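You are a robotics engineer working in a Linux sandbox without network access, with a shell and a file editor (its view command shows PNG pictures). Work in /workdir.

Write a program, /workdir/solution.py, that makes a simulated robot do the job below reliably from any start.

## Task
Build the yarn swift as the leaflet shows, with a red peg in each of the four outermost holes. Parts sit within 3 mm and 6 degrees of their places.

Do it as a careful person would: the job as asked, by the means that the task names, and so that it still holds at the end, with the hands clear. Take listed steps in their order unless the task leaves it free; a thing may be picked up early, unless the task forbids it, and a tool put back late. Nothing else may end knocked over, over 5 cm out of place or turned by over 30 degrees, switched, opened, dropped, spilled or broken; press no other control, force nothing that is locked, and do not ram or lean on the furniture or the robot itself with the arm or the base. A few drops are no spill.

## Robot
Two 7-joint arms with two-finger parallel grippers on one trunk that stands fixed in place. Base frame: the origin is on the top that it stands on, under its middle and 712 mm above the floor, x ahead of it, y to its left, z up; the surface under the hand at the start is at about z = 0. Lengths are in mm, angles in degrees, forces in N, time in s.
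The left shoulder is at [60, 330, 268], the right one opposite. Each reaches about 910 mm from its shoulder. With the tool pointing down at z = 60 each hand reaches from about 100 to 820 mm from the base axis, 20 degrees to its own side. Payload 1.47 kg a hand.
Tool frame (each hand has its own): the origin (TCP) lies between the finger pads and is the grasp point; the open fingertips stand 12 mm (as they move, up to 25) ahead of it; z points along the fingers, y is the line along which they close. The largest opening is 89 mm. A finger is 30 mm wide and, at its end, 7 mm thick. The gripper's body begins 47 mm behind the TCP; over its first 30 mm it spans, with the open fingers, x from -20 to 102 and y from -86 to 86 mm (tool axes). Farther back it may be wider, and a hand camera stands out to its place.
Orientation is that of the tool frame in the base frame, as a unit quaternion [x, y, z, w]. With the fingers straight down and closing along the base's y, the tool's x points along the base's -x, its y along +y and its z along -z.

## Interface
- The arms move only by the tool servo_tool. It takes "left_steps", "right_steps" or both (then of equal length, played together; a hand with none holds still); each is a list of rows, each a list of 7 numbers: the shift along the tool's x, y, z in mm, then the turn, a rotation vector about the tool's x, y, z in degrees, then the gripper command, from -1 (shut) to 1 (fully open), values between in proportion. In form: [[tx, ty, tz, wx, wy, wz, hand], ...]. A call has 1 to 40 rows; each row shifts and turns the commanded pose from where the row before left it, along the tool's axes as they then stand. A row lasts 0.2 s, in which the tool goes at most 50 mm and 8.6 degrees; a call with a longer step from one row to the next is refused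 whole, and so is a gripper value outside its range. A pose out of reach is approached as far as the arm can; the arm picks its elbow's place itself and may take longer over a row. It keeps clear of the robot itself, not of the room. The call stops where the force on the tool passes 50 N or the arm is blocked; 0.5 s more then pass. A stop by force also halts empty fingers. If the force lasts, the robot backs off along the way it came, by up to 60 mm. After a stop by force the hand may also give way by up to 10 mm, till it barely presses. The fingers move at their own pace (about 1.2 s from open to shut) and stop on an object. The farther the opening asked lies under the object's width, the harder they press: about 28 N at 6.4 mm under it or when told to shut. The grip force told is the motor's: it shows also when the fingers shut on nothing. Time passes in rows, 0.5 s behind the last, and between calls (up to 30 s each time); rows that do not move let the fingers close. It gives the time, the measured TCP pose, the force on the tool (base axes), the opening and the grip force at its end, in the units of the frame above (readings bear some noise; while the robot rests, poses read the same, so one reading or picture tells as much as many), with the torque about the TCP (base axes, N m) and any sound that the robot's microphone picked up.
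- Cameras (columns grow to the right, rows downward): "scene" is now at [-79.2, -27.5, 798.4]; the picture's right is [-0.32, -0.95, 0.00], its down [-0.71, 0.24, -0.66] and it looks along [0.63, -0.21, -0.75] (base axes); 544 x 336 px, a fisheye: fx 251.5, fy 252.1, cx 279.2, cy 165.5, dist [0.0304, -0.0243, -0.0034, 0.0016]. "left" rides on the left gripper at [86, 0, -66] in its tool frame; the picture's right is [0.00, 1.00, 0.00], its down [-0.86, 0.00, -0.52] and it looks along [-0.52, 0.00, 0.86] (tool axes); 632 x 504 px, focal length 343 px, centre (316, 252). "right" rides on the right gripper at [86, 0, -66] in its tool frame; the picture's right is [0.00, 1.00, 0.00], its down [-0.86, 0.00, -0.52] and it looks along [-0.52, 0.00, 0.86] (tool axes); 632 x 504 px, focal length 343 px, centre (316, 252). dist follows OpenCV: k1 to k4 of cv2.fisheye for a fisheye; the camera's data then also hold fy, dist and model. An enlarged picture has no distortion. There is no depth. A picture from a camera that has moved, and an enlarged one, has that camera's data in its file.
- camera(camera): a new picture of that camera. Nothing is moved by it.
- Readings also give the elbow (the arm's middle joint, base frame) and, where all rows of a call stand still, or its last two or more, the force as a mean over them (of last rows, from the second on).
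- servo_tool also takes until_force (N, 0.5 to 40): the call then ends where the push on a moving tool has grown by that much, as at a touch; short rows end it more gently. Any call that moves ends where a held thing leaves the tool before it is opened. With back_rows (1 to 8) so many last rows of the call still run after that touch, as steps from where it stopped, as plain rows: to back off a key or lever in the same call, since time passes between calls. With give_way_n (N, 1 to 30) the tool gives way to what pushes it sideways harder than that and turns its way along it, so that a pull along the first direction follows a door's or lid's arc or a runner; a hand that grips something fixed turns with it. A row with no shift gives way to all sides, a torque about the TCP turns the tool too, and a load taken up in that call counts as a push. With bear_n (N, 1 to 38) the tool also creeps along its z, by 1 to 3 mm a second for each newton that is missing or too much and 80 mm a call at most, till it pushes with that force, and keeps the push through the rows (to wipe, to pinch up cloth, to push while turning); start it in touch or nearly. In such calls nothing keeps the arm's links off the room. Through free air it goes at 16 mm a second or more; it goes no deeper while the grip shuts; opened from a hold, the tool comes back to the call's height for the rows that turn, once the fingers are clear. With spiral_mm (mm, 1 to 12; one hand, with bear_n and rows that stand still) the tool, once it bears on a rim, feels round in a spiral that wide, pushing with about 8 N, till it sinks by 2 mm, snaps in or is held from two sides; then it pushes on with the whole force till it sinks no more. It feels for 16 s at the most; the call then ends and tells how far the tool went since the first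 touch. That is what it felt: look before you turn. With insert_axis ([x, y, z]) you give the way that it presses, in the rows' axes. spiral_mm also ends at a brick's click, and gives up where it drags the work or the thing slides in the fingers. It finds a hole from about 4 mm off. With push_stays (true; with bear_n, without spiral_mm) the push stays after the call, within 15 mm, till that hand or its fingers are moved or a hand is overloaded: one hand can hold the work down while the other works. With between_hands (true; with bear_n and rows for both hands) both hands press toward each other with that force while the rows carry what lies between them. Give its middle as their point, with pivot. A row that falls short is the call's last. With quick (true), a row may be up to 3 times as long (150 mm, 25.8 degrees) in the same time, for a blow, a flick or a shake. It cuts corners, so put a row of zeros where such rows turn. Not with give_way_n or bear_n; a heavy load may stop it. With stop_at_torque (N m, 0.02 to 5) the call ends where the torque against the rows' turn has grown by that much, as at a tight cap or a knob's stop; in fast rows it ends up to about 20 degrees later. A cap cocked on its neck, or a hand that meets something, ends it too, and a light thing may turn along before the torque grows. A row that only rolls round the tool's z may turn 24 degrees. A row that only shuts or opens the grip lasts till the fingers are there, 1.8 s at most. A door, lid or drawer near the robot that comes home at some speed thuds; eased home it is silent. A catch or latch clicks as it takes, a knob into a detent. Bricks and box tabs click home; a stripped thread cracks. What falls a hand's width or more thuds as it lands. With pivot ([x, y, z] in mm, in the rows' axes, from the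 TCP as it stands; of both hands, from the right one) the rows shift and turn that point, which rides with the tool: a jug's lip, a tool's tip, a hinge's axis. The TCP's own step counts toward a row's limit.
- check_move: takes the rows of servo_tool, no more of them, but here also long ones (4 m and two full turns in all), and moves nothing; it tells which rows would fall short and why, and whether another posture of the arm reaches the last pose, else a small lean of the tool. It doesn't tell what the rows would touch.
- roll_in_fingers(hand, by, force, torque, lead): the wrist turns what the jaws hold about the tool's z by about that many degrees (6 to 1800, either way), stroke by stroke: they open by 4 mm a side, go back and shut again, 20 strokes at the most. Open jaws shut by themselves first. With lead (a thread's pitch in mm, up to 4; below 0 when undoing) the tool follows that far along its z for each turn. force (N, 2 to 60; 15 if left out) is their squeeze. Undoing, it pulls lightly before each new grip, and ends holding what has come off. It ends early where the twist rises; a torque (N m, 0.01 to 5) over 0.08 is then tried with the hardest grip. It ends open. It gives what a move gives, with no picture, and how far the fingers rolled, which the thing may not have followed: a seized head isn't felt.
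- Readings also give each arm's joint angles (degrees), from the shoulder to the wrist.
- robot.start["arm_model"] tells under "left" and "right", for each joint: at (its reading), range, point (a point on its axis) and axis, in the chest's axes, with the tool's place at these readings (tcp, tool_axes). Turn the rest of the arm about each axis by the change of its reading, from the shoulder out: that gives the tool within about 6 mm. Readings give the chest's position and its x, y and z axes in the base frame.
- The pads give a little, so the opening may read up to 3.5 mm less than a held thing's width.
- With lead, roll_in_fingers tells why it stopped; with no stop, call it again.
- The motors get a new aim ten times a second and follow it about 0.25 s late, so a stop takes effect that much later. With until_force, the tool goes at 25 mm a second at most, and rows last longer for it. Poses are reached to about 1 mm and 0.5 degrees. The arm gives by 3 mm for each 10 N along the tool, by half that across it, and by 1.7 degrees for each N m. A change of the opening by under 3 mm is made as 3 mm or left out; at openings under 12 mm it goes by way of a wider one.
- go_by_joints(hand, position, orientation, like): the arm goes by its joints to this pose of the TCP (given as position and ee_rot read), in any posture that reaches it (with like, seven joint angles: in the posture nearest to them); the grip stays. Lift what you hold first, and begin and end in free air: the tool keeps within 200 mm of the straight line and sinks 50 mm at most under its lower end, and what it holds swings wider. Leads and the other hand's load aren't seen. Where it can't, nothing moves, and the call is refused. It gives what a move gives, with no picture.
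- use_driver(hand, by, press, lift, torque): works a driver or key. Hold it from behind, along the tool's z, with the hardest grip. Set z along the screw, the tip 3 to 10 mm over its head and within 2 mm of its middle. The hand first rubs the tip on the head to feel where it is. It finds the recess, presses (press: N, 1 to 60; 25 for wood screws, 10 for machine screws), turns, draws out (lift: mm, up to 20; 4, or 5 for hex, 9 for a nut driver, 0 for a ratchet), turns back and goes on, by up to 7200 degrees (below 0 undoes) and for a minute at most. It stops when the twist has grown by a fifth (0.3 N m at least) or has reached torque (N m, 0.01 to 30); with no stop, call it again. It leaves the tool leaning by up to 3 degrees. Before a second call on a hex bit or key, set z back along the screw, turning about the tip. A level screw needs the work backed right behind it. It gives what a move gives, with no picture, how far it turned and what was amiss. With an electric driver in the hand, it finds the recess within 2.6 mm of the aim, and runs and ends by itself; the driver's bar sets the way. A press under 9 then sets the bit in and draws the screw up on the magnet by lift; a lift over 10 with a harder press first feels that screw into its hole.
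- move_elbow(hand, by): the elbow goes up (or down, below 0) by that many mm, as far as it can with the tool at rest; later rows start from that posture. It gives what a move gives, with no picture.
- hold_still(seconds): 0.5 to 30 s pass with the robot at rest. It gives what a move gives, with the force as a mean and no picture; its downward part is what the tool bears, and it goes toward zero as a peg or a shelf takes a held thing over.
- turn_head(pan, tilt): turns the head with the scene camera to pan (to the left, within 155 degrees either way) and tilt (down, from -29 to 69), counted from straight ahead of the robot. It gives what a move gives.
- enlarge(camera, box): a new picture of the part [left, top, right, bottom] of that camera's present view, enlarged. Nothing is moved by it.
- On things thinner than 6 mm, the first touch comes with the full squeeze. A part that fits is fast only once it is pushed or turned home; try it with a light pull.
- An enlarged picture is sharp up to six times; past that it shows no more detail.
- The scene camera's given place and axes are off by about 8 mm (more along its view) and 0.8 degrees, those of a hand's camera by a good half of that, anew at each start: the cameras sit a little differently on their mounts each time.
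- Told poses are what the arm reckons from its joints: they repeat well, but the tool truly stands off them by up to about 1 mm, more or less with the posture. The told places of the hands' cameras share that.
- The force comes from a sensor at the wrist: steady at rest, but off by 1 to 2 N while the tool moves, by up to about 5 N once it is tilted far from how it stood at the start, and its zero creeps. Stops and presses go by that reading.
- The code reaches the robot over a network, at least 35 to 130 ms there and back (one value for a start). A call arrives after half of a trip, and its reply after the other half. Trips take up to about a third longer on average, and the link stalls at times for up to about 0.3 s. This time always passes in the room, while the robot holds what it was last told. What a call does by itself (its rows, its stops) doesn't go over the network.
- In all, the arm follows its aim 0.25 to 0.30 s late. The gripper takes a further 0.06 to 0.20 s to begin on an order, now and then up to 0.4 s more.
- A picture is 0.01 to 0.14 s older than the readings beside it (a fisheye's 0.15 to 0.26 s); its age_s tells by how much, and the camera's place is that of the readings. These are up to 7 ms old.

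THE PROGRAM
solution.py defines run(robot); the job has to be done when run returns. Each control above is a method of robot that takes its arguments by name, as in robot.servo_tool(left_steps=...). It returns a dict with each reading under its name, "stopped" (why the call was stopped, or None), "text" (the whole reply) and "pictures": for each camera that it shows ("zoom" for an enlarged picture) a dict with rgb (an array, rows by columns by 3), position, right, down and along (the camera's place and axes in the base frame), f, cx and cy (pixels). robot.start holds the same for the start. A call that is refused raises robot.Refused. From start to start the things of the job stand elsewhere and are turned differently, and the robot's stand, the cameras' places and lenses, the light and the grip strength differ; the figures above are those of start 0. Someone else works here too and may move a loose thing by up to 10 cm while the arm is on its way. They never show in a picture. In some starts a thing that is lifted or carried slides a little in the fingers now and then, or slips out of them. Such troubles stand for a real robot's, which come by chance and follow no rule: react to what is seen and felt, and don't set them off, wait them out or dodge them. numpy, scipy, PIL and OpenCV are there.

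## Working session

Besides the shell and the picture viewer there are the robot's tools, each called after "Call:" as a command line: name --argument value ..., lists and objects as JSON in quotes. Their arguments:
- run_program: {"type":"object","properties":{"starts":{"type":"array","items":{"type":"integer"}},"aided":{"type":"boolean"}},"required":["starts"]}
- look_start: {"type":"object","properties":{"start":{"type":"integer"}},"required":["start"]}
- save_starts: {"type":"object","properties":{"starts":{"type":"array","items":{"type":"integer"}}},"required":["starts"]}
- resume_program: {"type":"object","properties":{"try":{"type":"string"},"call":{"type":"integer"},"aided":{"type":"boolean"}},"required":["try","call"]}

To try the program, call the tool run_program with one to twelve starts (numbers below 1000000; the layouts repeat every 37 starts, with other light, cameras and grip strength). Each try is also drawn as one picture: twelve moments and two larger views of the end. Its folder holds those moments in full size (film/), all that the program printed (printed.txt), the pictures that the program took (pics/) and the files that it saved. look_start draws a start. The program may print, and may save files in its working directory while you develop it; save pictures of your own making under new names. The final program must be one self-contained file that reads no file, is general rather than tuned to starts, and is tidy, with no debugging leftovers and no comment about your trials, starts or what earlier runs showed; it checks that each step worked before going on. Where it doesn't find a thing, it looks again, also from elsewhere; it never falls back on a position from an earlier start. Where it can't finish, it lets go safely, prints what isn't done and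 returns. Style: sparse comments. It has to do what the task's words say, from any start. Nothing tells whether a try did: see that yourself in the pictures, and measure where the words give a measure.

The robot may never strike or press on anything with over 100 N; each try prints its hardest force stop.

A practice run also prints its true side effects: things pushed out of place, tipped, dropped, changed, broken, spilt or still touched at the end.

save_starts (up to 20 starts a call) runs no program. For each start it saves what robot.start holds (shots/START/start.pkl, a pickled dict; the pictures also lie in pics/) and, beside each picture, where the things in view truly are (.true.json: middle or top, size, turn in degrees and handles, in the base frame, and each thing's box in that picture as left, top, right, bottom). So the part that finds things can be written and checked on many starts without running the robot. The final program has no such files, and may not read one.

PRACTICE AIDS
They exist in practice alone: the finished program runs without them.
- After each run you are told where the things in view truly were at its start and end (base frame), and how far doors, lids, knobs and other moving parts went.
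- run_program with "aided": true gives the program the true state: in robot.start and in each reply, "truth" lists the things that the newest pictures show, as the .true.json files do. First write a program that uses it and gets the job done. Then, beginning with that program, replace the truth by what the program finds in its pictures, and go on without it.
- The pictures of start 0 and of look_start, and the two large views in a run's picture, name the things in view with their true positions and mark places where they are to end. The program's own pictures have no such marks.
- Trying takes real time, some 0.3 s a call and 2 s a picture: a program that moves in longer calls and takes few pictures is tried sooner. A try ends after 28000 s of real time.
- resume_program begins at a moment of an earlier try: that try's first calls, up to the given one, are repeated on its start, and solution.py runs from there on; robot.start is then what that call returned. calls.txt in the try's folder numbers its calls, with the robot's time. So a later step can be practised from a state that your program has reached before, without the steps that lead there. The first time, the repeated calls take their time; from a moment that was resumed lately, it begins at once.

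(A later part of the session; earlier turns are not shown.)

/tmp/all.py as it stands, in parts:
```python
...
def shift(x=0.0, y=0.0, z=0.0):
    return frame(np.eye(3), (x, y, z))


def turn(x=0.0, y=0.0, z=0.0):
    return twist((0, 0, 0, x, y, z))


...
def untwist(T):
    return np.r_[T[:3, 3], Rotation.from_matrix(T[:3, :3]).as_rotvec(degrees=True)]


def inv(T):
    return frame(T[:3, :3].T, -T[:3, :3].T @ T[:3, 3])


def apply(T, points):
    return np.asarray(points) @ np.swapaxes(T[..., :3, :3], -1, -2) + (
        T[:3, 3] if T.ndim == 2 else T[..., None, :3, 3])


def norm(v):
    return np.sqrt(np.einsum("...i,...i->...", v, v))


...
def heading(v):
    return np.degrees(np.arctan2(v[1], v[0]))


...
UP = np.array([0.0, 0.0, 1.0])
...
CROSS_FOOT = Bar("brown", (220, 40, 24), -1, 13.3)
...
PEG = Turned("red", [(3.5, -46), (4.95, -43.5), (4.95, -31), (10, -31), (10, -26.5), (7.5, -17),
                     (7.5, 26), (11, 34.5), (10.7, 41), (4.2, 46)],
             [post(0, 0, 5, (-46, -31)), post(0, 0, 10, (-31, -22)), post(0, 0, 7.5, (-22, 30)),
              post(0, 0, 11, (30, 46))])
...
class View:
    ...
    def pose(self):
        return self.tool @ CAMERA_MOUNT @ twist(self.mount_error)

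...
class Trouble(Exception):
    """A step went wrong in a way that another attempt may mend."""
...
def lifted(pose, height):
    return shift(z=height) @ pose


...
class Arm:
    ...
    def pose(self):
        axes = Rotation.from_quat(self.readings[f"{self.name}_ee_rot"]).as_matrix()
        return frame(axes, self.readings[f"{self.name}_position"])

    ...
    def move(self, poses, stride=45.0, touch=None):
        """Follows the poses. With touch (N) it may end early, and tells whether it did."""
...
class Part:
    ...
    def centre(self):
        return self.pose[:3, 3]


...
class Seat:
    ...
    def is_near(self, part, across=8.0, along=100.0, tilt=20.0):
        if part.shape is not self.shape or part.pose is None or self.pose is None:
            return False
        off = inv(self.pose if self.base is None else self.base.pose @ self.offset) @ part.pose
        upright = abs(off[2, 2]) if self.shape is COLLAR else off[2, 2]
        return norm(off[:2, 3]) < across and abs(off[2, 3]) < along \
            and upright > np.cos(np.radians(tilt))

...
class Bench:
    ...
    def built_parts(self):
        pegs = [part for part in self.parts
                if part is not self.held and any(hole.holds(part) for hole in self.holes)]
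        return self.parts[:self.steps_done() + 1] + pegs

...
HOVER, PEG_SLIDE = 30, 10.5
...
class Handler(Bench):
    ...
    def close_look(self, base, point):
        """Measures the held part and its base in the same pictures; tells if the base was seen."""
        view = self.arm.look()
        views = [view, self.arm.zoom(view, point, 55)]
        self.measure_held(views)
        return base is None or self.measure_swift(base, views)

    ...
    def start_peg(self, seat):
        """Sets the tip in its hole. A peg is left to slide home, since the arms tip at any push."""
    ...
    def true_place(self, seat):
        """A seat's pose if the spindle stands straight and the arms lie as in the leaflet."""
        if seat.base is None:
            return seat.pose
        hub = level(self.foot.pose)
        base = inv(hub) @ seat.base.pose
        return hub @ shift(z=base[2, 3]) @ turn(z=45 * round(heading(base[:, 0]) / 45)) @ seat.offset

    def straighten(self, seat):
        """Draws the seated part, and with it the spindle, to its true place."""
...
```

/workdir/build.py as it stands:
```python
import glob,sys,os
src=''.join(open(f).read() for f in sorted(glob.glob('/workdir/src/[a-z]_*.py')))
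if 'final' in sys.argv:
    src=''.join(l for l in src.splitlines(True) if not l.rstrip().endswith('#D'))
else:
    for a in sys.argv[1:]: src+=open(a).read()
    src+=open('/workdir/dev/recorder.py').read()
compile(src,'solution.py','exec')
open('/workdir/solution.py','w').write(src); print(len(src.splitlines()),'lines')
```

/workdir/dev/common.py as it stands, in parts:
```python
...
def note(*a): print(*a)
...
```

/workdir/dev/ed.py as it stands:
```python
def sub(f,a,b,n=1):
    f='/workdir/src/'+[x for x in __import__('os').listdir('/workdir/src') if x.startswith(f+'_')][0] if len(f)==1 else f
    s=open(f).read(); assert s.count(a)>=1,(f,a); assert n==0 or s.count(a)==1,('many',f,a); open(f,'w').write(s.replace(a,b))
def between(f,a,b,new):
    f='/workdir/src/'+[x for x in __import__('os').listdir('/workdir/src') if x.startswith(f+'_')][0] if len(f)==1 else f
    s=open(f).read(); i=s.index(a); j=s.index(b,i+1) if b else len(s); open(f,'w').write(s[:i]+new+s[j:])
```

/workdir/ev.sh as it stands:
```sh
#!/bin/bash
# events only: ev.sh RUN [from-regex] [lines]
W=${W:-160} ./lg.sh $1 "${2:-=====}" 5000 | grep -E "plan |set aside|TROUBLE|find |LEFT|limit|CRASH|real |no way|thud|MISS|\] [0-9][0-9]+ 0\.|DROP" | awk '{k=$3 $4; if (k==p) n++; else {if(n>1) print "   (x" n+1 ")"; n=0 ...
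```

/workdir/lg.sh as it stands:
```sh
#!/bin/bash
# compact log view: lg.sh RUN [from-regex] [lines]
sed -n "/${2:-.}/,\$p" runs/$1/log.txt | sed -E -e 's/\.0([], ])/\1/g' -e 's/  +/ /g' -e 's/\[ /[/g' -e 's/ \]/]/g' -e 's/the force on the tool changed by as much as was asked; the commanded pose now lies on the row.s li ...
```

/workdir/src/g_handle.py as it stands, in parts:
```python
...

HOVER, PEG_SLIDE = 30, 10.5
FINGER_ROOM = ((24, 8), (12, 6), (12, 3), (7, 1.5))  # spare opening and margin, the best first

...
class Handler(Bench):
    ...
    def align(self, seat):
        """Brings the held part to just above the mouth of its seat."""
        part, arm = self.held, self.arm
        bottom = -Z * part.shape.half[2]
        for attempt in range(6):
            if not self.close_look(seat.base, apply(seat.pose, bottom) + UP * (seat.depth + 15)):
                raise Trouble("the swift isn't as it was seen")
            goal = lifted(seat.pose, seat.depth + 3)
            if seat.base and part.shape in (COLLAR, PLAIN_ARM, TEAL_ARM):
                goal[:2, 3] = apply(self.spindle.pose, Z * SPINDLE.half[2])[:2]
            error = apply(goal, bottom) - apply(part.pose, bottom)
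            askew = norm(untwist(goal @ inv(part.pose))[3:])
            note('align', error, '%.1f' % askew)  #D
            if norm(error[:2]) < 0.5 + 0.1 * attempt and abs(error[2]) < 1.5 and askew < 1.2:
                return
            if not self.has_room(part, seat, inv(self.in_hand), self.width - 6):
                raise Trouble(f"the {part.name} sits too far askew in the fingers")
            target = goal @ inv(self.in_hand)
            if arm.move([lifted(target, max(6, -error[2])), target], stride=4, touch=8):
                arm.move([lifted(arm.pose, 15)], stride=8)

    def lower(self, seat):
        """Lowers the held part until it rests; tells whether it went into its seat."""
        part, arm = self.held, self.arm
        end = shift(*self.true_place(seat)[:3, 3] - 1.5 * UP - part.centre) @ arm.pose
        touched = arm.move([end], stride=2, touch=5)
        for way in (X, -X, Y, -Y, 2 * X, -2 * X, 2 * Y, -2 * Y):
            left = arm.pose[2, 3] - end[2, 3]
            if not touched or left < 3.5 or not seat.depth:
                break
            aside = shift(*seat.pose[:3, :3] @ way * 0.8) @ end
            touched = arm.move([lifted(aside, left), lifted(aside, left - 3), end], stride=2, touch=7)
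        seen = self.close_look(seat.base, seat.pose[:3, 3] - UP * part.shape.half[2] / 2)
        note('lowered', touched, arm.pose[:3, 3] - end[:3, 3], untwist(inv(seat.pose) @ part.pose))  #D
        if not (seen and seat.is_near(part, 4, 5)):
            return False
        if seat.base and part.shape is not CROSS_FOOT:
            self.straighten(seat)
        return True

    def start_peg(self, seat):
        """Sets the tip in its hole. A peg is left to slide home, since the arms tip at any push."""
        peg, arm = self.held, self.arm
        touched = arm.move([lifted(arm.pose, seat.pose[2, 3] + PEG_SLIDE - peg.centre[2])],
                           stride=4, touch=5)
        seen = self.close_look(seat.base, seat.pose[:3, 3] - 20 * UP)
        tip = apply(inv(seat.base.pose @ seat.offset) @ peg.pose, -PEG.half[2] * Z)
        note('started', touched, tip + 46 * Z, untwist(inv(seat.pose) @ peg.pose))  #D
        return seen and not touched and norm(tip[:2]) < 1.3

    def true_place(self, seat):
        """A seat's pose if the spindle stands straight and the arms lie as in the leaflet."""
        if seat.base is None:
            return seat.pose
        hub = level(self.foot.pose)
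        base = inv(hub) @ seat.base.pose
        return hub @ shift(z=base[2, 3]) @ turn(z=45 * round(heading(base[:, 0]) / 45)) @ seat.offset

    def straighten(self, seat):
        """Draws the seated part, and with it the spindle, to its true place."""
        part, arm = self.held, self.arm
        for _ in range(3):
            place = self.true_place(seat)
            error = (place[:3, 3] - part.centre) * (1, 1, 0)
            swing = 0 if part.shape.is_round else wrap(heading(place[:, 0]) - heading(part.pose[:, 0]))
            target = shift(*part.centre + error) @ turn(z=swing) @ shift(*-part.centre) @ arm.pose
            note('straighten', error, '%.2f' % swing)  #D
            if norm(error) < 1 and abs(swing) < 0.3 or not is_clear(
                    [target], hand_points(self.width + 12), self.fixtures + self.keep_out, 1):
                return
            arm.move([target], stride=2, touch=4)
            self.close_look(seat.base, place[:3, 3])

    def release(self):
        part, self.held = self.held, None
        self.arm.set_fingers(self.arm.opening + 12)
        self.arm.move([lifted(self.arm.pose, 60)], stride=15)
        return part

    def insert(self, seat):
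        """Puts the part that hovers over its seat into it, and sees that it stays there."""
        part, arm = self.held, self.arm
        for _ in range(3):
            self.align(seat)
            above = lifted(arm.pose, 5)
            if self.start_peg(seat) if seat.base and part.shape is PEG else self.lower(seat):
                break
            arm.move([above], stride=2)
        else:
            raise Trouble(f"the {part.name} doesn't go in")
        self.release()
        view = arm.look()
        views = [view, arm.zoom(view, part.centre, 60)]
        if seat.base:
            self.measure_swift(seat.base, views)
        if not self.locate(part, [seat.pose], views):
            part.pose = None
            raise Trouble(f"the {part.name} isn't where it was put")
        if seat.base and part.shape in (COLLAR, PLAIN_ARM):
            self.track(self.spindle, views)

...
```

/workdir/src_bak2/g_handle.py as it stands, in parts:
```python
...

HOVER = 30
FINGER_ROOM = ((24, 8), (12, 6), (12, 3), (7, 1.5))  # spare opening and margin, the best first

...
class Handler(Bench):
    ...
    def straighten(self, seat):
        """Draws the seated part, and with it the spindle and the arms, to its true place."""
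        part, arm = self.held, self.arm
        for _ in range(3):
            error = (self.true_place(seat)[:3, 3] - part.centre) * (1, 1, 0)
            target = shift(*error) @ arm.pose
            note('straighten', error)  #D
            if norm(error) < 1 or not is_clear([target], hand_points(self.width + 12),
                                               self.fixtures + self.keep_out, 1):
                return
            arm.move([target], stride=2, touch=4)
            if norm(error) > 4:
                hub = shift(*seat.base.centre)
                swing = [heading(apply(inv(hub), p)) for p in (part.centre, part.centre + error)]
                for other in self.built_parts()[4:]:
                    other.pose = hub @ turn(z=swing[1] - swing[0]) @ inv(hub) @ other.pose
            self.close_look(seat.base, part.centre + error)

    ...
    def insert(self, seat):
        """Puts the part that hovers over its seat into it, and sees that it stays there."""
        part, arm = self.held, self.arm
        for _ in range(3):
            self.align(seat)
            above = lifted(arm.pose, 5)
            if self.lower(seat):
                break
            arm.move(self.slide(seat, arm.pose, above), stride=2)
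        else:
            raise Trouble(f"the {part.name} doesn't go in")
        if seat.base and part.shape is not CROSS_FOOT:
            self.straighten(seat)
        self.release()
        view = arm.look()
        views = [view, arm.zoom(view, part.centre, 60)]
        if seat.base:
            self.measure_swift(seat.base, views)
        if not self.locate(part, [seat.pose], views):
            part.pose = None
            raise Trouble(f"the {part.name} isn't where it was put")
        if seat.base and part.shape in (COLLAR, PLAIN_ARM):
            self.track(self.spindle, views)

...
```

```bash
cd /workdir
cat > /tmp/e.py <<'E'
exec(open('/workdir/dev/ed.py').read())
between('g','    def lower(self','    def true_place(','''    def start_peg(self, seat):
        """Works a peg's tip into its hole in a slow zigzag; tells whether it is in.

        The arms tip at the least push, and a tipped arm that springs back throws out its pegs.
        """
        peg, arm = self.held, self.arm
        start, sway = arm.pose, 1.6 * seat.base.pose[:3, 0]
        depths = np.arange(1.5, peg.centre[2] - seat.pose[2, 3] - 8, 0.42)
        path = [shift(*sway * (-1) ** n - depth * UP) @ start for n, depth in enumerate(depths)]
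        touched = arm.move(path + [lifted(start, -depths[-1] - 0.5)], stride=1.5, touch=5)
        seen = self.close_look(seat.base, seat.pose[:3, 3] - 20 * UP)
        tip = apply(inv(seat.base.pose @ seat.offset) @ peg.pose, -PEG.half[2] * Z)
        note('started', touched, tip + 46 * Z, untwist(inv(seat.pose) @ peg.pose))  #D
        return seen and not touched and norm(tip[:2]) < 1.4

    def lower(self, seat):
        """Lowers the held part until it rests; tells whether it went into its seat."""
        part, arm = self.held, self.arm
        if seat.base and part.shape is PEG:
            if not self.start_peg(seat):
                return False
            end = lifted(arm.pose, seat.pose[2, 3] - part.centre[2] - 0.5)
        else:
            end = shift(*self.true_place(seat)[:3, 3] - 1.5 * UP - part.centre) @ arm.pose
        touched = arm.move([end], stride=1.5 if part.shape is PEG else 2, touch=5)
        for way in (X, -X, Y, -Y, 2 * X, -2 * X, 2 * Y, -2 * Y):
            left = arm.pose[2, 3] - end[2, 3]
            if not touched or left < 3.5 or not seat.depth:
                break
            aside = shift(*seat.pose[:3, :3] @ way * 0.8) @ end
            touched = arm.move([lifted(aside, left), lifted(aside, left - 3), end], stride=2, touch=7)
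        seen = self.close_look(seat.base, seat.pose[:3, 3] - UP * part.shape.half[2] / 2)
        note('lowered', touched, arm.pose[:3, 3] - end[:3, 3], untwist(inv(seat.pose) @ part.pose))  #D
        return seen and seat.is_near(part, 4, 5)

''')
sub('g','''            arm.move([target], stride=2, touch=4)
            self.close_look(seat.base, place[:3, 3])
''','''            arm.move([target], stride=2, touch=4)
            if norm(error) > 4:
                hub = shift(*seat.base.centre)
                before, after = (heading(p - seat.base.centre) for p in (part.centre, place[:3, 3]))
                for other in self.built_parts()[4:]:
                    other.pose = hub @ turn(z=after - before) @ inv(hub) @ other.pose
            self.close_look(seat.base, place[:3, 3])
''')
sub('g','"""Draws the seated part, and with it the spindle, to its true place."""','"""Draws the seated part, and with it the spindle and the arms, to its true place."""')
sub('g','''            if self.start_peg(seat) if seat.base and part.shape is PEG else self.lower(seat):
''','''            if self.lower(seat):
''')
sub('g','''            raise Trouble(f"the {part.name} doesn't go in")
''','''            raise Trouble(f"the {part.name} doesn't go in")
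        if seat.base and part.shape is not CROSS_FOOT:
            self.straighten(seat)
''')
sub('g','HOVER, PEG_SLIDE = 30, 10.5\n','HOVER = 30\n')
sub('g','goal = lifted(seat.pose, seat.depth + 3)','goal = lifted(seat.pose, seat.depth + 4)')
E
python /tmp/e.py; python build.py; rm -rf runs/029*; for s in 3 4 7 8 9 10; do echo == $s; W=150 ./ev.sh 026_start$s "===== peg" 400 | grep -E "TROUBLE|no plan|set aside|find|CRASH" | grep -v "isn't where it was put" | awk '{k=$3 $4 $5 $6 $7 $8 $9; if(!(k in S)) print; S[k]=1}' | head -14; done
```

```text
1839 lines
== 3
[379 465] find peg 8 0.93 T [196 -272 81] -20.0/89 e[213.1 190.5 -67.9]
[379 465] find peg 8 0.92 T [196 -272 81] -20.0/89 e[180.2 -14.2 -64.2]
[379 465] find peg 8 0.84 T [196 -272 81] -20.0/89 e[-0.5 0.3 -0.7]
[379 465] no plan peg 133 0 0.0
[452 574] find peg 8 0.90 T [404 -278 25] 160.0/71 e[0.4 0.6 -0.2]
[452 574] find peg 8 0.85 T [217 -232 16] -124.0/89 e[-0.1 0.3 0.7]
[452 574] find peg 8 0.83 T [377 -286 16] -118.0/90 e[-0.1 -0.2 0.5]
[452 574] no plan peg 10 0 0.0
[463 600] TROUBLE the fingers didn't shut on what they were to take
[479 620] find peg 8 0.93 T [398 -273 24] -179.0/75 e[0.4 -0.2 0.1]
[555 725] find peg 8 0.55 T [417 -286 26] -155.0/66 e[0.6 -14.3 -9.2]
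[563 738] find peg 8 0.42 T [417 -286 26] -155.0/66 e[0.7 12.1 16.6]
[571 746] find peg 8 0.37 T [417 -286 26] -155.0/66 e[5.2 9.7 31.]
[579 755] find peg 8 0.49 T [417 -286 26] -155.0/66 e[-2.2 -3.3 -14.1]
== 4
[308 403] find plain arm 8 0.68 T [284 -347 61] 128.0/0 e[-328.6 -114.2 22.2]
[316 418] find plain arm 8 0.60 T [284 -347 61] 128.0/0 e[-1.6 -1.6 -4.2]
[324 431] find peg 8 0.82 T [382 -611 17] -33.0/89 e[0.3 0.3 0.7]
[324 431] find peg 8 0.82 T [140 -228 17] -4.0/89 e[17. -12.2 19.3]
[324 431] set aside peg
[324 431] no plan peg 0 0 0.0
[324 431] no plan peg 77 0 0.0
[397 548] find plain arm 8 0.38 T [282 -351 61] 111.0/0 e[-10.5 -3.7 -8.6]
[405 562] find plain arm 8 0.08 T [282 -351 61] 111.0/0 e[-10.5 -3.7 -8.6]
[405 562] find teal arm 8 0.89 T [281 -351 63] 22.0/7 e[-0.1 0.6 0.]
[405 562] find peg 8 0.88 T [396 -512 16] 162.0/89 e[-0.2 0.5 0.6]
[405 562] find peg 8 0.87 T [429 -290 121] -55.0/7 e[-0.3 -0.1 0.3]
[419 586] find plain arm 8 0.96 T [282 -351 61] 111.0/0 e[-0.5 0.5 0.]
[419 586] find peg 8 0.75 T [140 -228 17] -4.0/89 e[0.5 0.2 -0.1]
== 7
[239 326] find peg 8 0.87 T [345 -580 53] -90.0/0 e[-43.1 570.6 -36.4]
[239 326] no plan peg 141 0 0.0
[344 472] find teal arm 8 0.94 T [287 -349 61] 52.0/0 e[-0.5 0.2 -0.5]
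[344 472] find peg 8 0.93 T [386 -51 15] -51.0/93 e[-0.5 0. -0.6]
[344 472] find peg 8 0.84 T [357 -483 17] 48.0/89 e[-0.1 0.4 -0.7]
[358 497] find plain arm 8 0.46 T [287 -349 61] -38.0/0 e[-341.8 141.9 28.5]
[358 497] find plain arm 8 0.44 T [287 -349 61] -38.0/0 e[128.2 -102.2 0.2]
[366 510] find plain arm 8 0.16 T [287 -349 61] -38.0/0 e[-341.8 141.9 28.5]
[382 528] find plain arm 8 0.38 T [287 -349 61] -38.0/0 e[131.9 -124.5 -42.5]
[390 544] find plain arm 8 0.08 T [287 -349 61] -38.0/0 e[131.9 -124.5 -42.5]
[406 562] find plain arm 8 0.96 T [287 -349 61] -38.0/0 e[-0.5 0.1 -0.4]
[406 562] no plan peg 65 0 0.0
[482 673] find peg 8 0.92 T [379 -283 17] 160.0/89 e[-0.2 -0.1 -0.9]
[482 673] no plan peg 0 0 0.0
== 8
[361 464] find peg 8 0.52 T [151 -402 108] -140.0/24 e[-21.4 -0. -26.3]
[377 487] find peg 8 0.22 T [151 -402 108] -140.0/24 e[-21.4 -0. -26.3]
[407 527] find peg 8 0.36 T [151 -402 108] -140.0/24 e[-135.1 14.8 -69.4]
[415 535] find peg 8 0.34 T [151 -402 108] -140.0/24 e[-18.3 0.2 -23.5]
[439 565] find peg 8 0.96 T [151 -402 108] -140.0/24 e[-0.1 0.3 -1.]
[439 565] no plan peg 0 0 0.0
[439 565] set aside peg
[497 634] find peg 8 0.95 T [345 -434 17] -11.0/89 e[0.1 -0.2 -0.9]
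[497 634] find peg 8 0.67 T [328 -361 26] -178.0/103 e[-5.8 1.4 -14.2]
[505 650] find peg 8 0.58 T [146 -417 105] -150.0/32 e[-12.2 0.3 -7.6]
[513 660] find peg 8 0.28 T [146 -417 105] -150.0/32 e[-12.2 0.3 -7.6]
[521 669] no plan peg 130 0 0.0
[610 802] find peg 8 0.94 T [328 -361 26] -178.0/103 e[-183.3 -55.8 78.4]
[610 802] find peg 8 0.70 T [328 -361 26] -178.0/103 e[-3.4 -1.3 8.4]
== 9
[290 389] find peg 8 0.64 T [387 -289 16] 142.0/89 e[-0. -0.3 2.4]
[298 401] no plan peg 0 0 0.0
[298 401] set aside peg
[341 453] find peg 8 0.84 T [387 -289 16] 142.0/89 e[-9.6 178.8 -0.6]
[341 453] no plan peg 132 0 0.0
[443 596] find peg 8 0.78 T [387 -289 16] 142.0/89 e[-43. 145.6 1.2]
[451 611] no plan peg 225 0 0.0
[641 858] find plain arm 8 0.78 T [284 -349 61] 145.0/0 e[0.4 0.4 -0.2]
[641 858] find peg 8 0.81 T [158 -268 108] 2.0/22 e[127.5 100.1 -91.6]
[641 858] set aside teal arm
[655 894] TROUBLE the teal arm can't be made out in the fingers
[674 930] find plain arm 8 0.79 T [211 -320 61] 148.0/0 e[-0.5 -0.5 -0.4]
[674 930] find peg 8 0.73 
[682 951] find peg 8 0.62 T [78 -103 11] -58.0/89 e[-1. 0.6 -1.3]
== 10
[335 421] find peg 8 0.90 T [401 53 14] -162.0/94 e[0.1 -1.4 -0.]
[335 421] no plan peg 4 0 0.0
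[335 421] no plan peg 4 3 0.0
[335 421] set aside peg
[351 449] TROUBLE r15 LEFT THE TOOL 
[410 520] find peg 8 0.87 T [409 229 15] -179.0/89 e[0.5 -1. -0.1]
[410 520] no plan peg 0 0 0.0
[509 637] find peg 8 0.54 T [325 -474 11] 64.0/89 e[14.2 41.2 22.7]
[509 637] find peg 8 0.41 T [325 -474 11] 64.0/89 e[-0.2 51.1 25.8]
[509 637] find peg 8 0.24 T [325 -474 11] 64.0/89 e[14.2 41.2 22.7]
[654 812] find plain arm 8 0.43 T [285 249 61] -51.0/0 e[0.8 -0.1 10.1]
[662 826] find plain arm 8 0.13 T [285 249 61] -51.0/0 e[0.8 -0.1 10.1]
[662 826] find teal arm 8 0.86 T [285 249 61] 39.0/0 e[-0.2 -1.4 -0.1]
[678 851] find plain arm 8 0.54 T [285 249 61] -51.0/0 e[171.2 -210. 0.9]
```

Call:
run_program --starts '[3,4,7,8,9,10,11,15,16,17]' --aided true

```text
start 3: the program ran to its end; ended at 517 s after 392 calls; force stops 0; side effects: none; picture: runs/030_start3/film.png
truly, at the start (base frame, mm): swift cross foot middle [409.0, -17.0, 18.0], turned 111.0 degrees; swift spindle middle [255.0, -50.0, 50.0], turned -90.0 degrees; swift collar middle [325.0, -165.0, 17.0], turned -20.0 degrees; plain swift arm middle [150.0, -155.0, 15.0], turned -90.0 degrees; teal swift arm middle [130.0, -595.0, 15.0], turned 111.0 degrees; swift peg middle [255.0, -580.0, 53.0], turned -90.0 degrees; swift peg middle [255.0, -665.0, 53.0], turned -90.0 degrees; swift peg middle [345.0, -580.0, 53.0], turned -90.0 degrees; swift peg middle [345.0, -665.0, 53.0], turned -90.0 degrees; felt pen middle [612.0, -95.0, 302.0], turned 50.0 degrees; felt pen middle [612.0, -124.0, 298.0], turned 56.0 degrees; felt pen middle [629.0, -113.0, 295.0], turned -165.0 degrees; jute pouch middle [635.0, -93.0, 310.0], turned -90.0 degrees; sealed crayon case middle [625.0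, 137.0, 422.0], turned -90.0 degrees; twine roll middle [624.0, -333.0, 322.0], turned -90.0 degrees; twine roll middle [624.0, -333.0, 246.0], turned -90.0 degrees
truly, at the end (base frame, mm): swift cross foot middle [285.0, -349.0, 18.0], turned 0.0 degrees; swift spindle middle [285.0, -349.0, 54.0], turned -148.0 degrees; swift collar middle [284.0, -350.0, 41.0], turned -67.0 degrees; plain swift arm middle [285.0, -349.0, 61.0], turned 134.0 degrees; teal swift arm middle [285.0, -349.0, 61.0], turned -135.0 degrees; swift peg middle [401.0, -232.0, 99.0], turned -15.0 degrees; swift peg middle [170.0, -230.0, 101.0], turned 14.0 degrees; swift peg middle [399.0, -468.0, 101.0], turned -76.0 degrees; swift peg middle [169.0, -465.0, 103.0], turned -91.0 degrees; paper towel roll middle [590.0, 433.0, 302.0], turned 90.0 degrees; jute pouch middle [635.0, -93.0, 310.0], turned -90.0 degrees; sealed crayon case middle [625.0, 137.0, 422.0], turned -90.0 degrees; twine roll middle [624.0, -333.0, 322.0], turned -90.0 degrees; twine roll middle [624.0, -333.0, 246.0], turned -90.0 degrees; left socket flap middle [578.0, 400.0, 4.0], turned to -0.0 degrees (shut 0.0, open 95.0); yarn swift leaflet middle [510.0, -350.0, 133.0], turned -90.0 degrees
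truly, parts that move: left socket flap turns from 0 (shut) to 95 (open) degrees: -0 at the start, -0 to -0 on the way, -0 at the end
The yarn swift is built.

start 4: the program ran to its end; ended at 560 s after 382 calls; force stops 0; side effects: none; picture: runs/030_start4/film.png
truly, at the start (base frame, mm): swift cross foot middle [365.0, -90.0, 18.0], turned -90.0 degrees; swift collar middle [303.0, 4.0, 17.0], turned 150.0 degrees; plain swift arm middle [150.0, -155.0, 15.0], turned -90.0 degrees; teal swift arm middle [150.0, -545.0, 15.0], turned -90.0 degrees; swift peg middle [255.0, -580.0, 53.0], turned -90.0 degrees; swift peg middle [255.0, -665.0, 53.0], turned -90.0 degrees; swift peg middle [345.0, -580.0, 53.0], turned -90.0 degrees; swift peg middle [345.0, -665.0, 53.0], turned -90.0 degrees; jute pouch middle [635.0, -93.0, 310.0], turned -90.0 degrees; twine roll middle [624.0, -333.0, 246.0], turned -90.0 degrees; sealed crayon case middle [625.0, 137.0, 422.0], turned -90.0 degrees; twine roll middle [624.0, -333.0, 322.0], turned -90.0 degrees; yarn swift leaflet middle [510.0, -350.0, 133.0], turned -90.0 degrees; big clear tub middle [624.0, -397.0, 296.0], turned -90.0 degrees; twine roll middle [624.0, -397.0, 246.0], turned -90.0 degrees; twine roll middle [624.0, -397.0, 322.0], turned -90.0 degrees
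truly, at the end (base frame, mm): swift cross foot middle [286.0, -350.0, 18.0], turned 179.0 degrees; swift spindle middle [286.0, -350.0, 54.0], turned -148.0 degrees; swift collar middle [286.0, -349.0, 41.0], turned 91.0 degrees; plain swift arm middle [286.0, -350.0, 61.0], turned 132.0 degrees; teal swift arm middle [285.0, -350.0, 61.0], turned 44.0 degrees; swift peg middle [405.0, -236.0, 101.0], turned -16.0 degrees; swift peg middle [175.0, -228.0, 101.0], turned 12.0 degrees; swift peg middle [397.0, -471.0, 101.0], turned -77.0 degrees; swift peg middle [166.0, -464.0, 101.0], turned -83.0 degrees; paper towel roll middle [590.0, 433.0, 302.0], turned 90.0 degrees; jute pouch middle [635.0, -93.0, 310.0], turned -90.0 degrees; sealed crayon case middle [625.0, 137.0, 422.0], turned -90.0 degrees; twine roll middle [624.0, -333.0, 322.0], turned -90.0 degrees; twine roll middle [624.0, -333.0, 246.0], turned -90.0 degrees; left socket flap middle [578.0, 400.0, 4.0], turned to -0.0 degrees (shut 0.0, open 95.0); yarn swift leaflet middle [510.0, -350.0, 133.0], turned -90.0 degrees
truly, parts that move: left socket flap turns from 0 (shut) to 95 (open) degrees: -0 at the start, -0 to -0 on the way, -0 at the end
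The yarn swift is built.

start 7: the program ran to its end; ended at 525 s after 362 calls; force stops 0; side effects: none; picture: runs/030_start7/film.png
truly, at the start (base frame, mm): swift cross foot middle [397.0, -55.0, 17.0], turned 5.0 degrees; swift spindle middle [255.0, -50.0, 50.0], turned -90.0 degrees; swift collar middle [351.0, -416.0, 17.0], turned -152.0 degrees; plain swift arm middle [154.0, -99.0, 15.0], turned 98.0 degrees; teal swift arm middle [126.0, -648.0, 15.0], turned -107.0 degrees; swift peg middle [255.0, -580.0, 53.0], turned -90.0 degrees; swift peg middle [255.0, -665.0, 53.0], turned -90.0 degrees; swift peg middle [345.0, -580.0, 53.0], turned -90.0 degrees; swift peg middle [345.0, -665.0, 53.0], turned -90.0 degrees; felt pen middle [612.0, -80.0, 302.0], turned -99.0 degrees; felt pen middle [612.0, -95.0, 302.0], turned 50.0 degrees; felt pen middle [625.0, -99.0, 298.0], turned -103.0 degrees; felt pen middle [612.0, -124.0, 298.0], turned 56.0 degrees; felt pen middle [629.0, -113.0, 295.0], turned -165.0 degrees; jute pouch middle [635.0, -93.0, 310.0], turned -90.0 degrees; sealed crayon case middle [625.0, 137.0, 422.0], turned -90.0 degrees
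truly, at the end (base frame, mm): swift cross foot middle [285.0, -349.0, 18.0], turned 0.0 degrees; swift spindle middle [285.0, -350.0, 54.0], turned -150.0 degrees; swift collar middle [285.0, -349.0, 41.0], turned -144.0 degrees; plain swift arm middle [284.0, -350.0, 61.0], turned -46.0 degrees; teal swift arm middle [284.0, -350.0, 61.0], turned 45.0 degrees; swift peg middle [401.0, -233.0, 101.0], turned -15.0 degrees; swift peg middle [169.0, -232.0, 101.0], turned 14.0 degrees; swift peg middle [399.0, -468.0, 101.0], turned -76.0 degrees; swift peg middle [168.0, -466.0, 101.0], turned -90.0 degrees; felt pen middle [612.0, -124.0, 298.0], turned 56.0 degrees; jute pouch middle [635.0, -93.0, 310.0], turned -90.0 degrees; paper towel roll middle [590.0, 433.0, 302.0], turned 90.0 degrees; sealed crayon case middle [625.0, 137.0, 422.0], turned -90.0 degrees; twine roll middle [624.0, -333.0, 246.0], turned -90.0 degrees; left socket flap middle [579.0, 400.0, 4.0], turned to -0.0 degrees (shut 0.0, open 95.0); yarn swift leaflet middle [510.0, -350.0, 133.0], turned -90.0 degrees
truly, parts that move: left socket flap turns from 0 (shut) to 95 (open) degrees: -0 at the start, -0 to -0 on the way, -0 at the end
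The yarn swift is built.

start 8: the program ran to its end; ended at 752 s after 553 calls; force stops 0; side effects: none; picture: runs/030_start8/film.png
truly, at the start (base frame, mm): swift cross foot middle [362.0, -12.0, 18.0], turned 96.0 degrees; swift spindle middle [255.0, 0.0, 50.0], turned -90.0 degrees; swift collar middle [208.0, -365.0, 17.0], turned -13.0 degrees; plain swift arm middle [150.0, -105.0, 15.0], turned -90.0 degrees; teal swift arm middle [131.0, -577.0, 15.0], turned -116.0 degrees; swift peg middle [255.0, -530.0, 53.0], turned -90.0 degrees; swift peg middle [255.0, -615.0, 53.0], turned -90.0 degrees; swift peg middle [345.0, -530.0, 53.0], turned -90.0 degrees; swift peg middle [345.0, -615.0, 53.0], turned -90.0 degrees; jute pouch middle [635.0, -43.0, 310.0], turned -90.0 degrees; twine roll middle [624.0, -283.0, 322.0], turned -90.0 degrees; twine roll middle [624.0, -283.0, 246.0], turned -90.0 degrees; yarn swift leaflet middle [510.0, -300.0, 133.0], turned -90.0 degrees; sealed crayon case middle [625.0, 187.0, 422.0], turned -90.0 degrees; twine roll middle [624.0, -347.0, 322.0], turned -90.0 degrees; big clear tub middle [624.0, -347.0, 296.0], turned -90.0 degrees
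truly, at the end (base frame, mm): swift cross foot middle [284.0, -301.0, 18.0], turned 0.0 degrees; swift spindle middle [284.0, -301.0, 54.0], turned -155.0 degrees; swift collar middle [284.0, -300.0, 41.0], turned 23.0 degrees; plain swift arm middle [283.0, -300.0, 61.0], turned 135.0 degrees; teal swift arm middle [283.0, -301.0, 61.0], turned 45.0 degrees; swift peg middle [343.0, -389.0, 17.0], turned -170.0 degrees; swift peg middle [399.0, -418.0, 101.0], turned -47.0 degrees; swift peg middle [400.0, -184.0, 103.0], turned -41.0 degrees; swift peg middle [167.0, -184.0, 101.0], turned 15.0 degrees; felt pen middle [612.0, -74.0, 298.0], turned 56.0 degrees; jute pouch middle [635.0, -43.0, 310.0], turned -90.0 degrees; paper towel roll middle [590.0, 483.0, 302.0], turned 90.0 degrees; sealed crayon case middle [625.0, 187.0, 422.0], turned -90.0 degrees; twine roll middle [624.0, -283.0, 246.0], turned -90.0 degrees; left socket flap middle [578.0, 450.0, 4.0], turned to -0.0 degrees (shut 0.0, open 95.0); yarn swift leaflet middle [510.0, -300.0, 133.0], turned -90.0 degrees
truly, parts that move: left socket flap turns from 0 (shut) to 95 (open) degrees: -0 at the start, -0 to -0 on the way, -0 at the end
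Looking again: the cross foot isn't where it was seen
Looking again: stopped in row 12 (right hand): the held thing left the tool; the commanded pose is now the measured one
Looking again: the peg isn't where it was put
Not done: peg.

start 9: the program ran to its end; ended at 844 s after 576 calls; force stops 0; side effects: none; picture: runs/030_start9/film.png
truly, at the start (base frame, mm): swift cross foot middle [377.0, -281.0, 18.0], turned -91.0 degrees; swift spindle middle [255.0, -50.0, 50.0], turned -90.0 degrees; swift collar middle [244.0, -180.0, 17.0], turned -84.0 degrees; plain swift arm middle [150.0, -155.0, 15.0], turned -90.0 degrees; teal swift arm middle [138.0, -644.0, 15.0], turned 73.0 degrees; swift peg middle [255.0, -580.0, 53.0], turned -90.0 degrees; swift peg middle [255.0, -665.0, 53.0], turned -90.0 degrees; swift peg middle [345.0, -580.0, 53.0], turned -90.0 degrees; swift peg middle [345.0, -665.0, 53.0], turned -90.0 degrees; felt pen middle [612.0, -124.0, 298.0], turned 56.0 degrees; jute pouch middle [635.0, -93.0, 310.0], turned -90.0 degrees; sealed crayon case middle [625.0, 136.0, 422.0], turned -90.0 degrees; twine roll middle [623.0, -333.0, 322.0], turned -90.0 degrees; twine roll middle [623.0, -333.0, 246.0], turned -90.0 degrees; twine roll middle [623.0, -397.0, 322.0], turned -90.0 degrees; big tub lid middle [623.0, -397.0, 394.0], turned -90.0 degrees
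truly, at the end (base frame, mm): swift cross foot middle [284.0, -350.0, 18.0], turned -180.0 degrees; swift spindle middle [284.0, -351.0, 54.0], turned -153.0 degrees; swift collar middle [284.0, -351.0, 41.0], turned -120.0 degrees; plain swift arm middle [284.0, -351.0, 61.0], turned 136.0 degrees; teal swift arm middle [285.0, -351.0, 61.0], turned -135.0 degrees; swift peg middle [123.0, -427.0, 13.0], turned -107.0 degrees; swift peg middle [403.0, -235.0, 100.0], turned -126.0 degrees; swift peg middle [402.0, -466.0, 101.0], turned 28.0 degrees; swift peg middle [167.0, -235.0, 101.0], turned -7.0 degrees; coloured pencil middle [610.0, -663.0, 308.0], turned -167.0 degrees; coloured pencil middle [610.0, -701.0, 308.0], turned -133.0 degrees; coloured pencil middle [610.0, -721.0, 308.0], turned -146.0 degrees; coloured pencil middle [617.0, -671.0, 307.0], turned 117.0 degrees; coloured pencil middle [616.0, -728.0, 307.0], turned -155.0 degrees; jute pouch middle [635.0, -692.0, 310.0], turned -90.0 degrees; paper towel roll middle [590.0, 433.0, 302.0], turned 90.0 degrees
truly, parts that move: left socket flap turns from 0 (shut) to 95 (open) degrees: -0 at the start, -0 to -0 on the way, -0 at the end
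Looking again: the swift isn't as it was seen
Not done: peg.

start 10: the program ran to its end; ended at 596 s after 439 calls; force stops 0; side effects: none; picture: runs/030_start10/film.png
truly, at the start (base frame, mm): swift cross foot middle [401.0, 547.0, 17.0], turned 0.0 degrees; swift spindle middle [255.0, 550.0, 50.0], turned -90.0 degrees; swift collar middle [267.0, 606.0, 17.0], turned 162.0 degrees; plain swift arm middle [115.0, 453.0, 15.0], turned 7.0 degrees; teal swift arm middle [219.0, -122.0, 15.0], turned -1.0 degrees; swift peg middle [255.0, 20.0, 53.0], turned -90.0 degrees; swift peg middle [255.0, -65.0, 53.0], turned -90.0 degrees; swift peg middle [345.0, 20.0, 53.0], turned -90.0 degrees; swift peg middle [345.0, -65.0, 53.0], turned -90.0 degrees; twine roll middle [624.0, 139.0, 246.0], turned -90.0 degrees; coloured pencil middle [617.0, -71.0, 307.0], turned 117.0 degrees; twine roll middle [624.0, 139.0, 322.0], turned -90.0 degrees; coloured pencil middle [610.0, -84.0, 308.0], turned -141.0 degrees; coloured pencil middle [610.0, -101.0, 308.0], turned -133.0 degrees; coloured pencil middle [620.0, -97.0, 308.0], turned -8.0 degrees; jute pouch middle [635.0, -92.0, 310.0], turned -90.0 degrees
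truly, at the end (base frame, mm): swift cross foot middle [285.0, 250.0, 18.0], turned 0.0 degrees; swift spindle middle [285.0, 250.0, 54.0], turned -168.0 degrees; swift collar middle [285.0, 250.0, 41.0], turned 86.0 degrees; plain swift arm middle [286.0, 250.0, 61.0], turned -44.0 degrees; teal swift arm middle [286.0, 250.0, 61.0], turned 46.0 degrees; swift peg middle [401.0, 369.0, 101.0], turned -29.0 degrees; swift peg middle [171.0, 132.0, 101.0], turned -93.0 degrees; swift peg middle [404.0, 135.0, 101.0], turned -75.0 degrees; swift peg middle [168.0, 365.0, 101.0], turned -17.0 degrees; jute pouch middle [635.0, -92.0, 310.0], turned -90.0 degrees; felt pen middle [612.0, -342.0, 301.0], turned 140.0 degrees; felt pen middle [611.0, -328.0, 305.0], turned -41.0 degrees; felt pen middle [612.0, -297.0, 305.0], turned 122.0 degrees; felt pen middle [612.0, -282.0, 305.0], turned -52.0 degrees; felt pen middle [612.0, -479.0, 296.0], turned -88.0 degrees; jute pouch middle [635.0, -311.0, 312.0], turned -90.0 degrees
The yarn swift is built.

start 11: the program ran to its end; ended at 534 s after 375 calls; force stops 0; side effects: none; picture: runs/030_start11/film.png
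truly, at the start (base frame, mm): swift cross foot middle [387.0, 44.0, 18.0], turned -166.0 degrees; swift spindle middle [255.0, 50.0, 50.0], turned -90.0 degrees; swift collar middle [341.0, -76.0, 17.0], turned -164.0 degrees; plain swift arm middle [150.0, -55.0, 15.0], turned -90.0 degrees; teal swift arm middle [127.0, -571.0, 15.0], turned -71.0 degrees; swift peg middle [255.0, -480.0, 53.0], turned -90.0 degrees; swift peg middle [255.0, -565.0, 53.0], turned -90.0 degrees; swift peg middle [345.0, -480.0, 53.0], turned -90.0 degrees; swift peg middle [345.0, -565.0, 53.0], turned -90.0 degrees; jute pouch middle [635.0, 7.0, 310.0], turned -90.0 degrees; twine roll middle [624.0, -233.0, 246.0], turned -90.0 degrees; twine roll middle [624.0, -233.0, 322.0], turned -90.0 degrees; yarn swift leaflet middle [510.0, -250.0, 133.0], turned -90.0 degrees; big clear tub middle [624.0, -297.0, 296.0], turned -90.0 degrees; twine roll middle [624.0, -297.0, 246.0], turned -90.0 degrees; twine roll middle [624.0, -297.0, 322.0], turned -90.0 degrees
truly, at the end (base frame, mm): swift cross foot middle [285.0, -250.0, 18.0], turned -180.0 degrees; swift spindle middle [285.0, -250.0, 54.0], turned -134.0 degrees; swift collar middle [285.0, -250.0, 41.0], turned 179.0 degrees; plain swift arm middle [285.0, -250.0, 61.0], turned 135.0 degrees; teal swift arm middle [285.0, -250.0, 61.0], turned 45.0 degrees; swift peg middle [401.0, -133.0, 101.0], turned -29.0 degrees; swift peg middle [401.0, -367.0, 101.0], turned -34.0 degrees; swift peg middle [168.0, -133.0, 101.0], turned 4.0 degrees; swift peg middle [169.0, -367.0, 101.0], turned -75.0 degrees; felt pen middle [612.0, -24.0, 298.0], turned 56.0 degrees; jute pouch middle [635.0, 7.0, 310.0], turned -90.0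 degrees; paper towel roll middle [590.0, 533.0, 302.0], turned 90.0 degrees; sealed crayon case middle [625.0, 237.0, 422.0], turned -90.0 degrees; twine roll middle [624.0, -233.0, 246.0], turned -90.0 degrees; left socket flap middle [578.0, 500.0, 4.0], turned to -0.0 degrees (shut 0.0, open 95.0); yarn swift leaflet middle [510.0, -250.0, 133.0], turned -90.0 degrees
truly, parts that move: left socket flap turns from 0 (shut) to 95 (open) degrees: -0 at the start, -0 to -0 on the way, -0 at the end
Looking again: the plain arm lies the other way up
The yarn swift is built.

start 15: the program ran to its end; ended at 756 s after 563 calls; force stops 0; side effects: none; picture: runs/030_start15/film.png
truly, at the start (base frame, mm): swift cross foot middle [352.0, 47.0, 18.0], turned 76.0 degrees; swift spindle middle [255.0, 50.0, 50.0], turned -90.0 degrees; swift collar middle [367.0, -150.0, 17.0], turned -52.0 degrees; plain swift arm middle [152.0, -13.0, 15.0], turned -102.0 degrees; teal swift arm middle [150.0, -445.0, 15.0], turned -90.0 degrees; swift peg middle [255.0, -480.0, 53.0], turned -90.0 degrees; swift peg middle [255.0, -565.0, 53.0], turned -90.0 degrees; swift peg middle [345.0, -480.0, 53.0], turned -90.0 degrees; swift peg middle [345.0, -565.0, 53.0], turned -90.0 degrees; jute pouch middle [635.0, 7.0, 310.0], turned -90.0 degrees; twine roll middle [624.0, -233.0, 246.0], turned -90.0 degrees; yarn swift leaflet middle [510.0, -250.0, 133.0], turned -90.0 degrees; twine roll middle [624.0, -233.0, 322.0], turned -90.0 degrees; twine roll middle [624.0, -297.0, 246.0], turned -90.0 degrees; big clear tub middle [624.0, -297.0, 296.0], turned -90.0 degrees; twine roll middle [624.0, -297.0, 322.0], turned -90.0 degrees
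truly, at the end (base frame, mm): swift cross foot middle [285.0, -250.0, 18.0], turned 0.0 degrees; swift spindle middle [286.0, -249.0, 54.0], turned -144.0 degrees; swift collar middle [285.0, -250.0, 41.0], turned -67.0 degrees; plain swift arm middle [286.0, -249.0, 61.0], turned 134.0 degrees; teal swift arm middle [286.0, -249.0, 61.0], turned -135.0 degrees; swift peg middle [404.0, -133.0, 99.0], turned -149.0 degrees; swift peg middle [399.0, -368.0, 101.0], turned -44.0 degrees; swift peg middle [171.0, -130.0, 101.0], turned 1.0 degrees; swift peg middle [168.0, -365.0, 103.0], turned -61.0 degrees; felt pen middle [613.0, 36.0, 298.0], turned -100.0 degrees; felt pen middle [612.0, 20.0, 302.0], turned -99.0 degrees; felt pen middle [612.0, 5.0, 302.0], turned 50.0 degrees; felt pen middle [612.0, -24.0, 298.0], turned 56.0 degrees; jute pouch middle [635.0, 7.0, 310.0], turned -90.0 degrees; paper towel roll middle [590.0, 533.0, 302.0], turned 90.0 degrees; sealed crayon case middle [625.0, 237.0, 422.0], turned -90.0 degrees
truly, parts that move: left socket flap turns from 0 (shut) to 95 (open) degrees: -0 at the start, -0 to -0 on the way, -0 at the end
Looking again: stopped in row 4 (right hand): the held thing left the tool; the commanded pose is now the measured one
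Looking again: the peg isn't where it was put
The yarn swift is built.

start 16: the program ran to its end; ended at 793 s after 567 calls; force stops 0; side effects: none; picture: runs/030_start16/film.png
truly, at the start (base frame, mm): swift cross foot middle [363.0, -15.0, 18.0], turned -91.0 degrees; swift spindle middle [255.0, -50.0, 50.0], turned -90.0 degrees; swift collar middle [305.0, -134.0, 17.0], turned 75.0 degrees; plain swift arm middle [163.0, -112.0, 15.0], turned -89.0 degrees; teal swift arm middle [114.0, -642.0, 14.0], turned 99.0 degrees; swift peg middle [255.0, -580.0, 53.0], turned -90.0 degrees; swift peg middle [255.0, -665.0, 53.0], turned -90.0 degrees; swift peg middle [345.0, -580.0, 53.0], turned -90.0 degrees; swift peg middle [345.0, -665.0, 53.0], turned -90.0 degrees; felt pen middle [612.0, -80.0, 302.0], turned -99.0 degrees; felt pen middle [612.0, -95.0, 302.0], turned 50.0 degrees; felt pen middle [612.0, -124.0, 298.0], turned 56.0 degrees; felt pen middle [629.0, -113.0, 295.0], turned -165.0 degrees; jute pouch middle [635.0, -93.0, 310.0], turned -90.0 degrees; sealed crayon case middle [625.0, 137.0, 422.0], turned -90.0 degrees; twine roll middle [624.0, -333.0, 322.0], turned -90.0 degrees
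truly, at the end (base frame, mm): swift cross foot middle [285.0, -350.0, 18.0], turned 179.0 degrees; swift spindle middle [285.0, -350.0, 54.0], turned -147.0 degrees; swift collar middle [284.0, -350.0, 41.0], turned 22.0 degrees; plain swift arm middle [285.0, -350.0, 61.0], turned 134.0 degrees; teal swift arm middle [285.0, -350.0, 61.0], turned -135.0 degrees; swift peg middle [403.0, -234.0, 99.0], turned -22.0 degrees; swift peg middle [170.0, -232.0, 101.0], turned 13.0 degrees; swift peg middle [401.0, -468.0, 101.0], turned -76.0 degrees; swift peg middle [168.0, -465.0, 103.0], turned -101.0 degrees; jute pouch middle [635.0, -93.0, 310.0], turned -90.0 degrees; paper towel roll middle [590.0, 433.0, 302.0], turned 90.0 degrees; sealed crayon case middle [625.0, 137.0, 422.0], turned -90.0 degrees; left socket flap middle [579.0, 400.0, 4.0], turned to -0.0 degrees (shut 0.0, open 95.0); yarn swift leaflet middle [510.0, -350.0, 133.0], turned -90.0 degrees; big clear tub middle [624.0, -397.0, 296.0], turned -90.0 degrees
truly, parts that move: left socket flap turns from 0 (shut) to 95 (open) degrees: -0 at the start, -0 to -0 on the way, -0 at the end
Looking again: stopped in row 4 (right hand): the held thing left the tool; the commanded pose is now the measured one
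Looking again: the peg isn't where it was put
The yarn swift is built.

start 17: the program ran to its end; ended at 536 s after 408 calls; force stops 0; side effects: none; picture: runs/030_start17/film.png
truly, at the start (base frame, mm): swift cross foot middle [365.0, 10.0, 18.0], turned -90.0 degrees; swift collar middle [300.0, 22.0, 17.0], turned 100.0 degrees; plain swift arm middle [130.0, -16.0, 15.0], turned 103.0 degrees; teal swift arm middle [150.0, -445.0, 15.0], turned -90.0 degrees; swift peg middle [255.0, -480.0, 53.0], turned -90.0 degrees; swift peg middle [255.0, -565.0, 53.0], turned -90.0 degrees; swift peg middle [345.0, -480.0, 53.0], turned -90.0 degrees; swift peg middle [345.0, -565.0, 53.0], turned -90.0 degrees; twine roll middle [624.0, -361.0, 322.0], turned -90.0 degrees; jute pouch middle [635.0, 7.0, 310.0], turned -90.0 degrees; twine roll middle [624.0, -361.0, 246.0], turned -90.0 degrees; twine roll middle [624.0, -297.0, 322.0], turned -90.0 degrees; big clear tub middle [624.0, -297.0, 296.0], turned -90.0 degrees; big tub lid middle [624.0, -297.0, 394.0], turned -90.0 degrees; twine roll middle [624.0, -297.0, 246.0], turned -90.0 degrees; twine roll middle [624.0, -233.0, 322.0], turned -90.0 degrees
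truly, at the end (base frame, mm): swift cross foot middle [285.0, -250.0, 18.0], turned -180.0 degrees; swift spindle middle [285.0, -250.0, 54.0], turned -135.0 degrees; swift collar middle [285.0, -250.0, 41.0], turned 65.0 degrees; plain swift arm middle [285.0, -251.0, 61.0], turned -45.0 degrees; teal swift arm middle [285.0, -251.0, 61.0], turned 45.0 degrees; swift peg middle [401.0, -134.0, 103.0], turned -30.0 degrees; swift peg middle [402.0, -366.0, 101.0], turned -44.0 degrees; swift peg middle [168.0, -134.0, 101.0], turned 2.0 degrees; swift peg middle [169.0, -368.0, 99.0], turned -74.0 degrees; felt pen middle [612.0, 5.0, 302.0], turned 50.0 degrees; felt pen middle [612.0, -24.0, 298.0], turned 56.0 degrees; jute pouch middle [635.0, 7.0, 310.0], turned -90.0 degrees; paper towel roll middle [590.0, 533.0, 302.0], turned 90.0 degrees; sealed crayon case middle [625.0, 237.0, 422.0], turned -90.0 degrees; twine roll middle [624.0, -233.0, 246.0], turned -90.0 degrees; left socket flap middle [578.0, 500.0, 4.0], turned to -0.0 degrees (shut 0.0, open 95.0)
truly, parts that move: left socket flap turns from 0 (shut) to 95 (open) degrees: -0 at the start, -0 to -0 on the way, -0 at the end
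The yarn swift is built.
```

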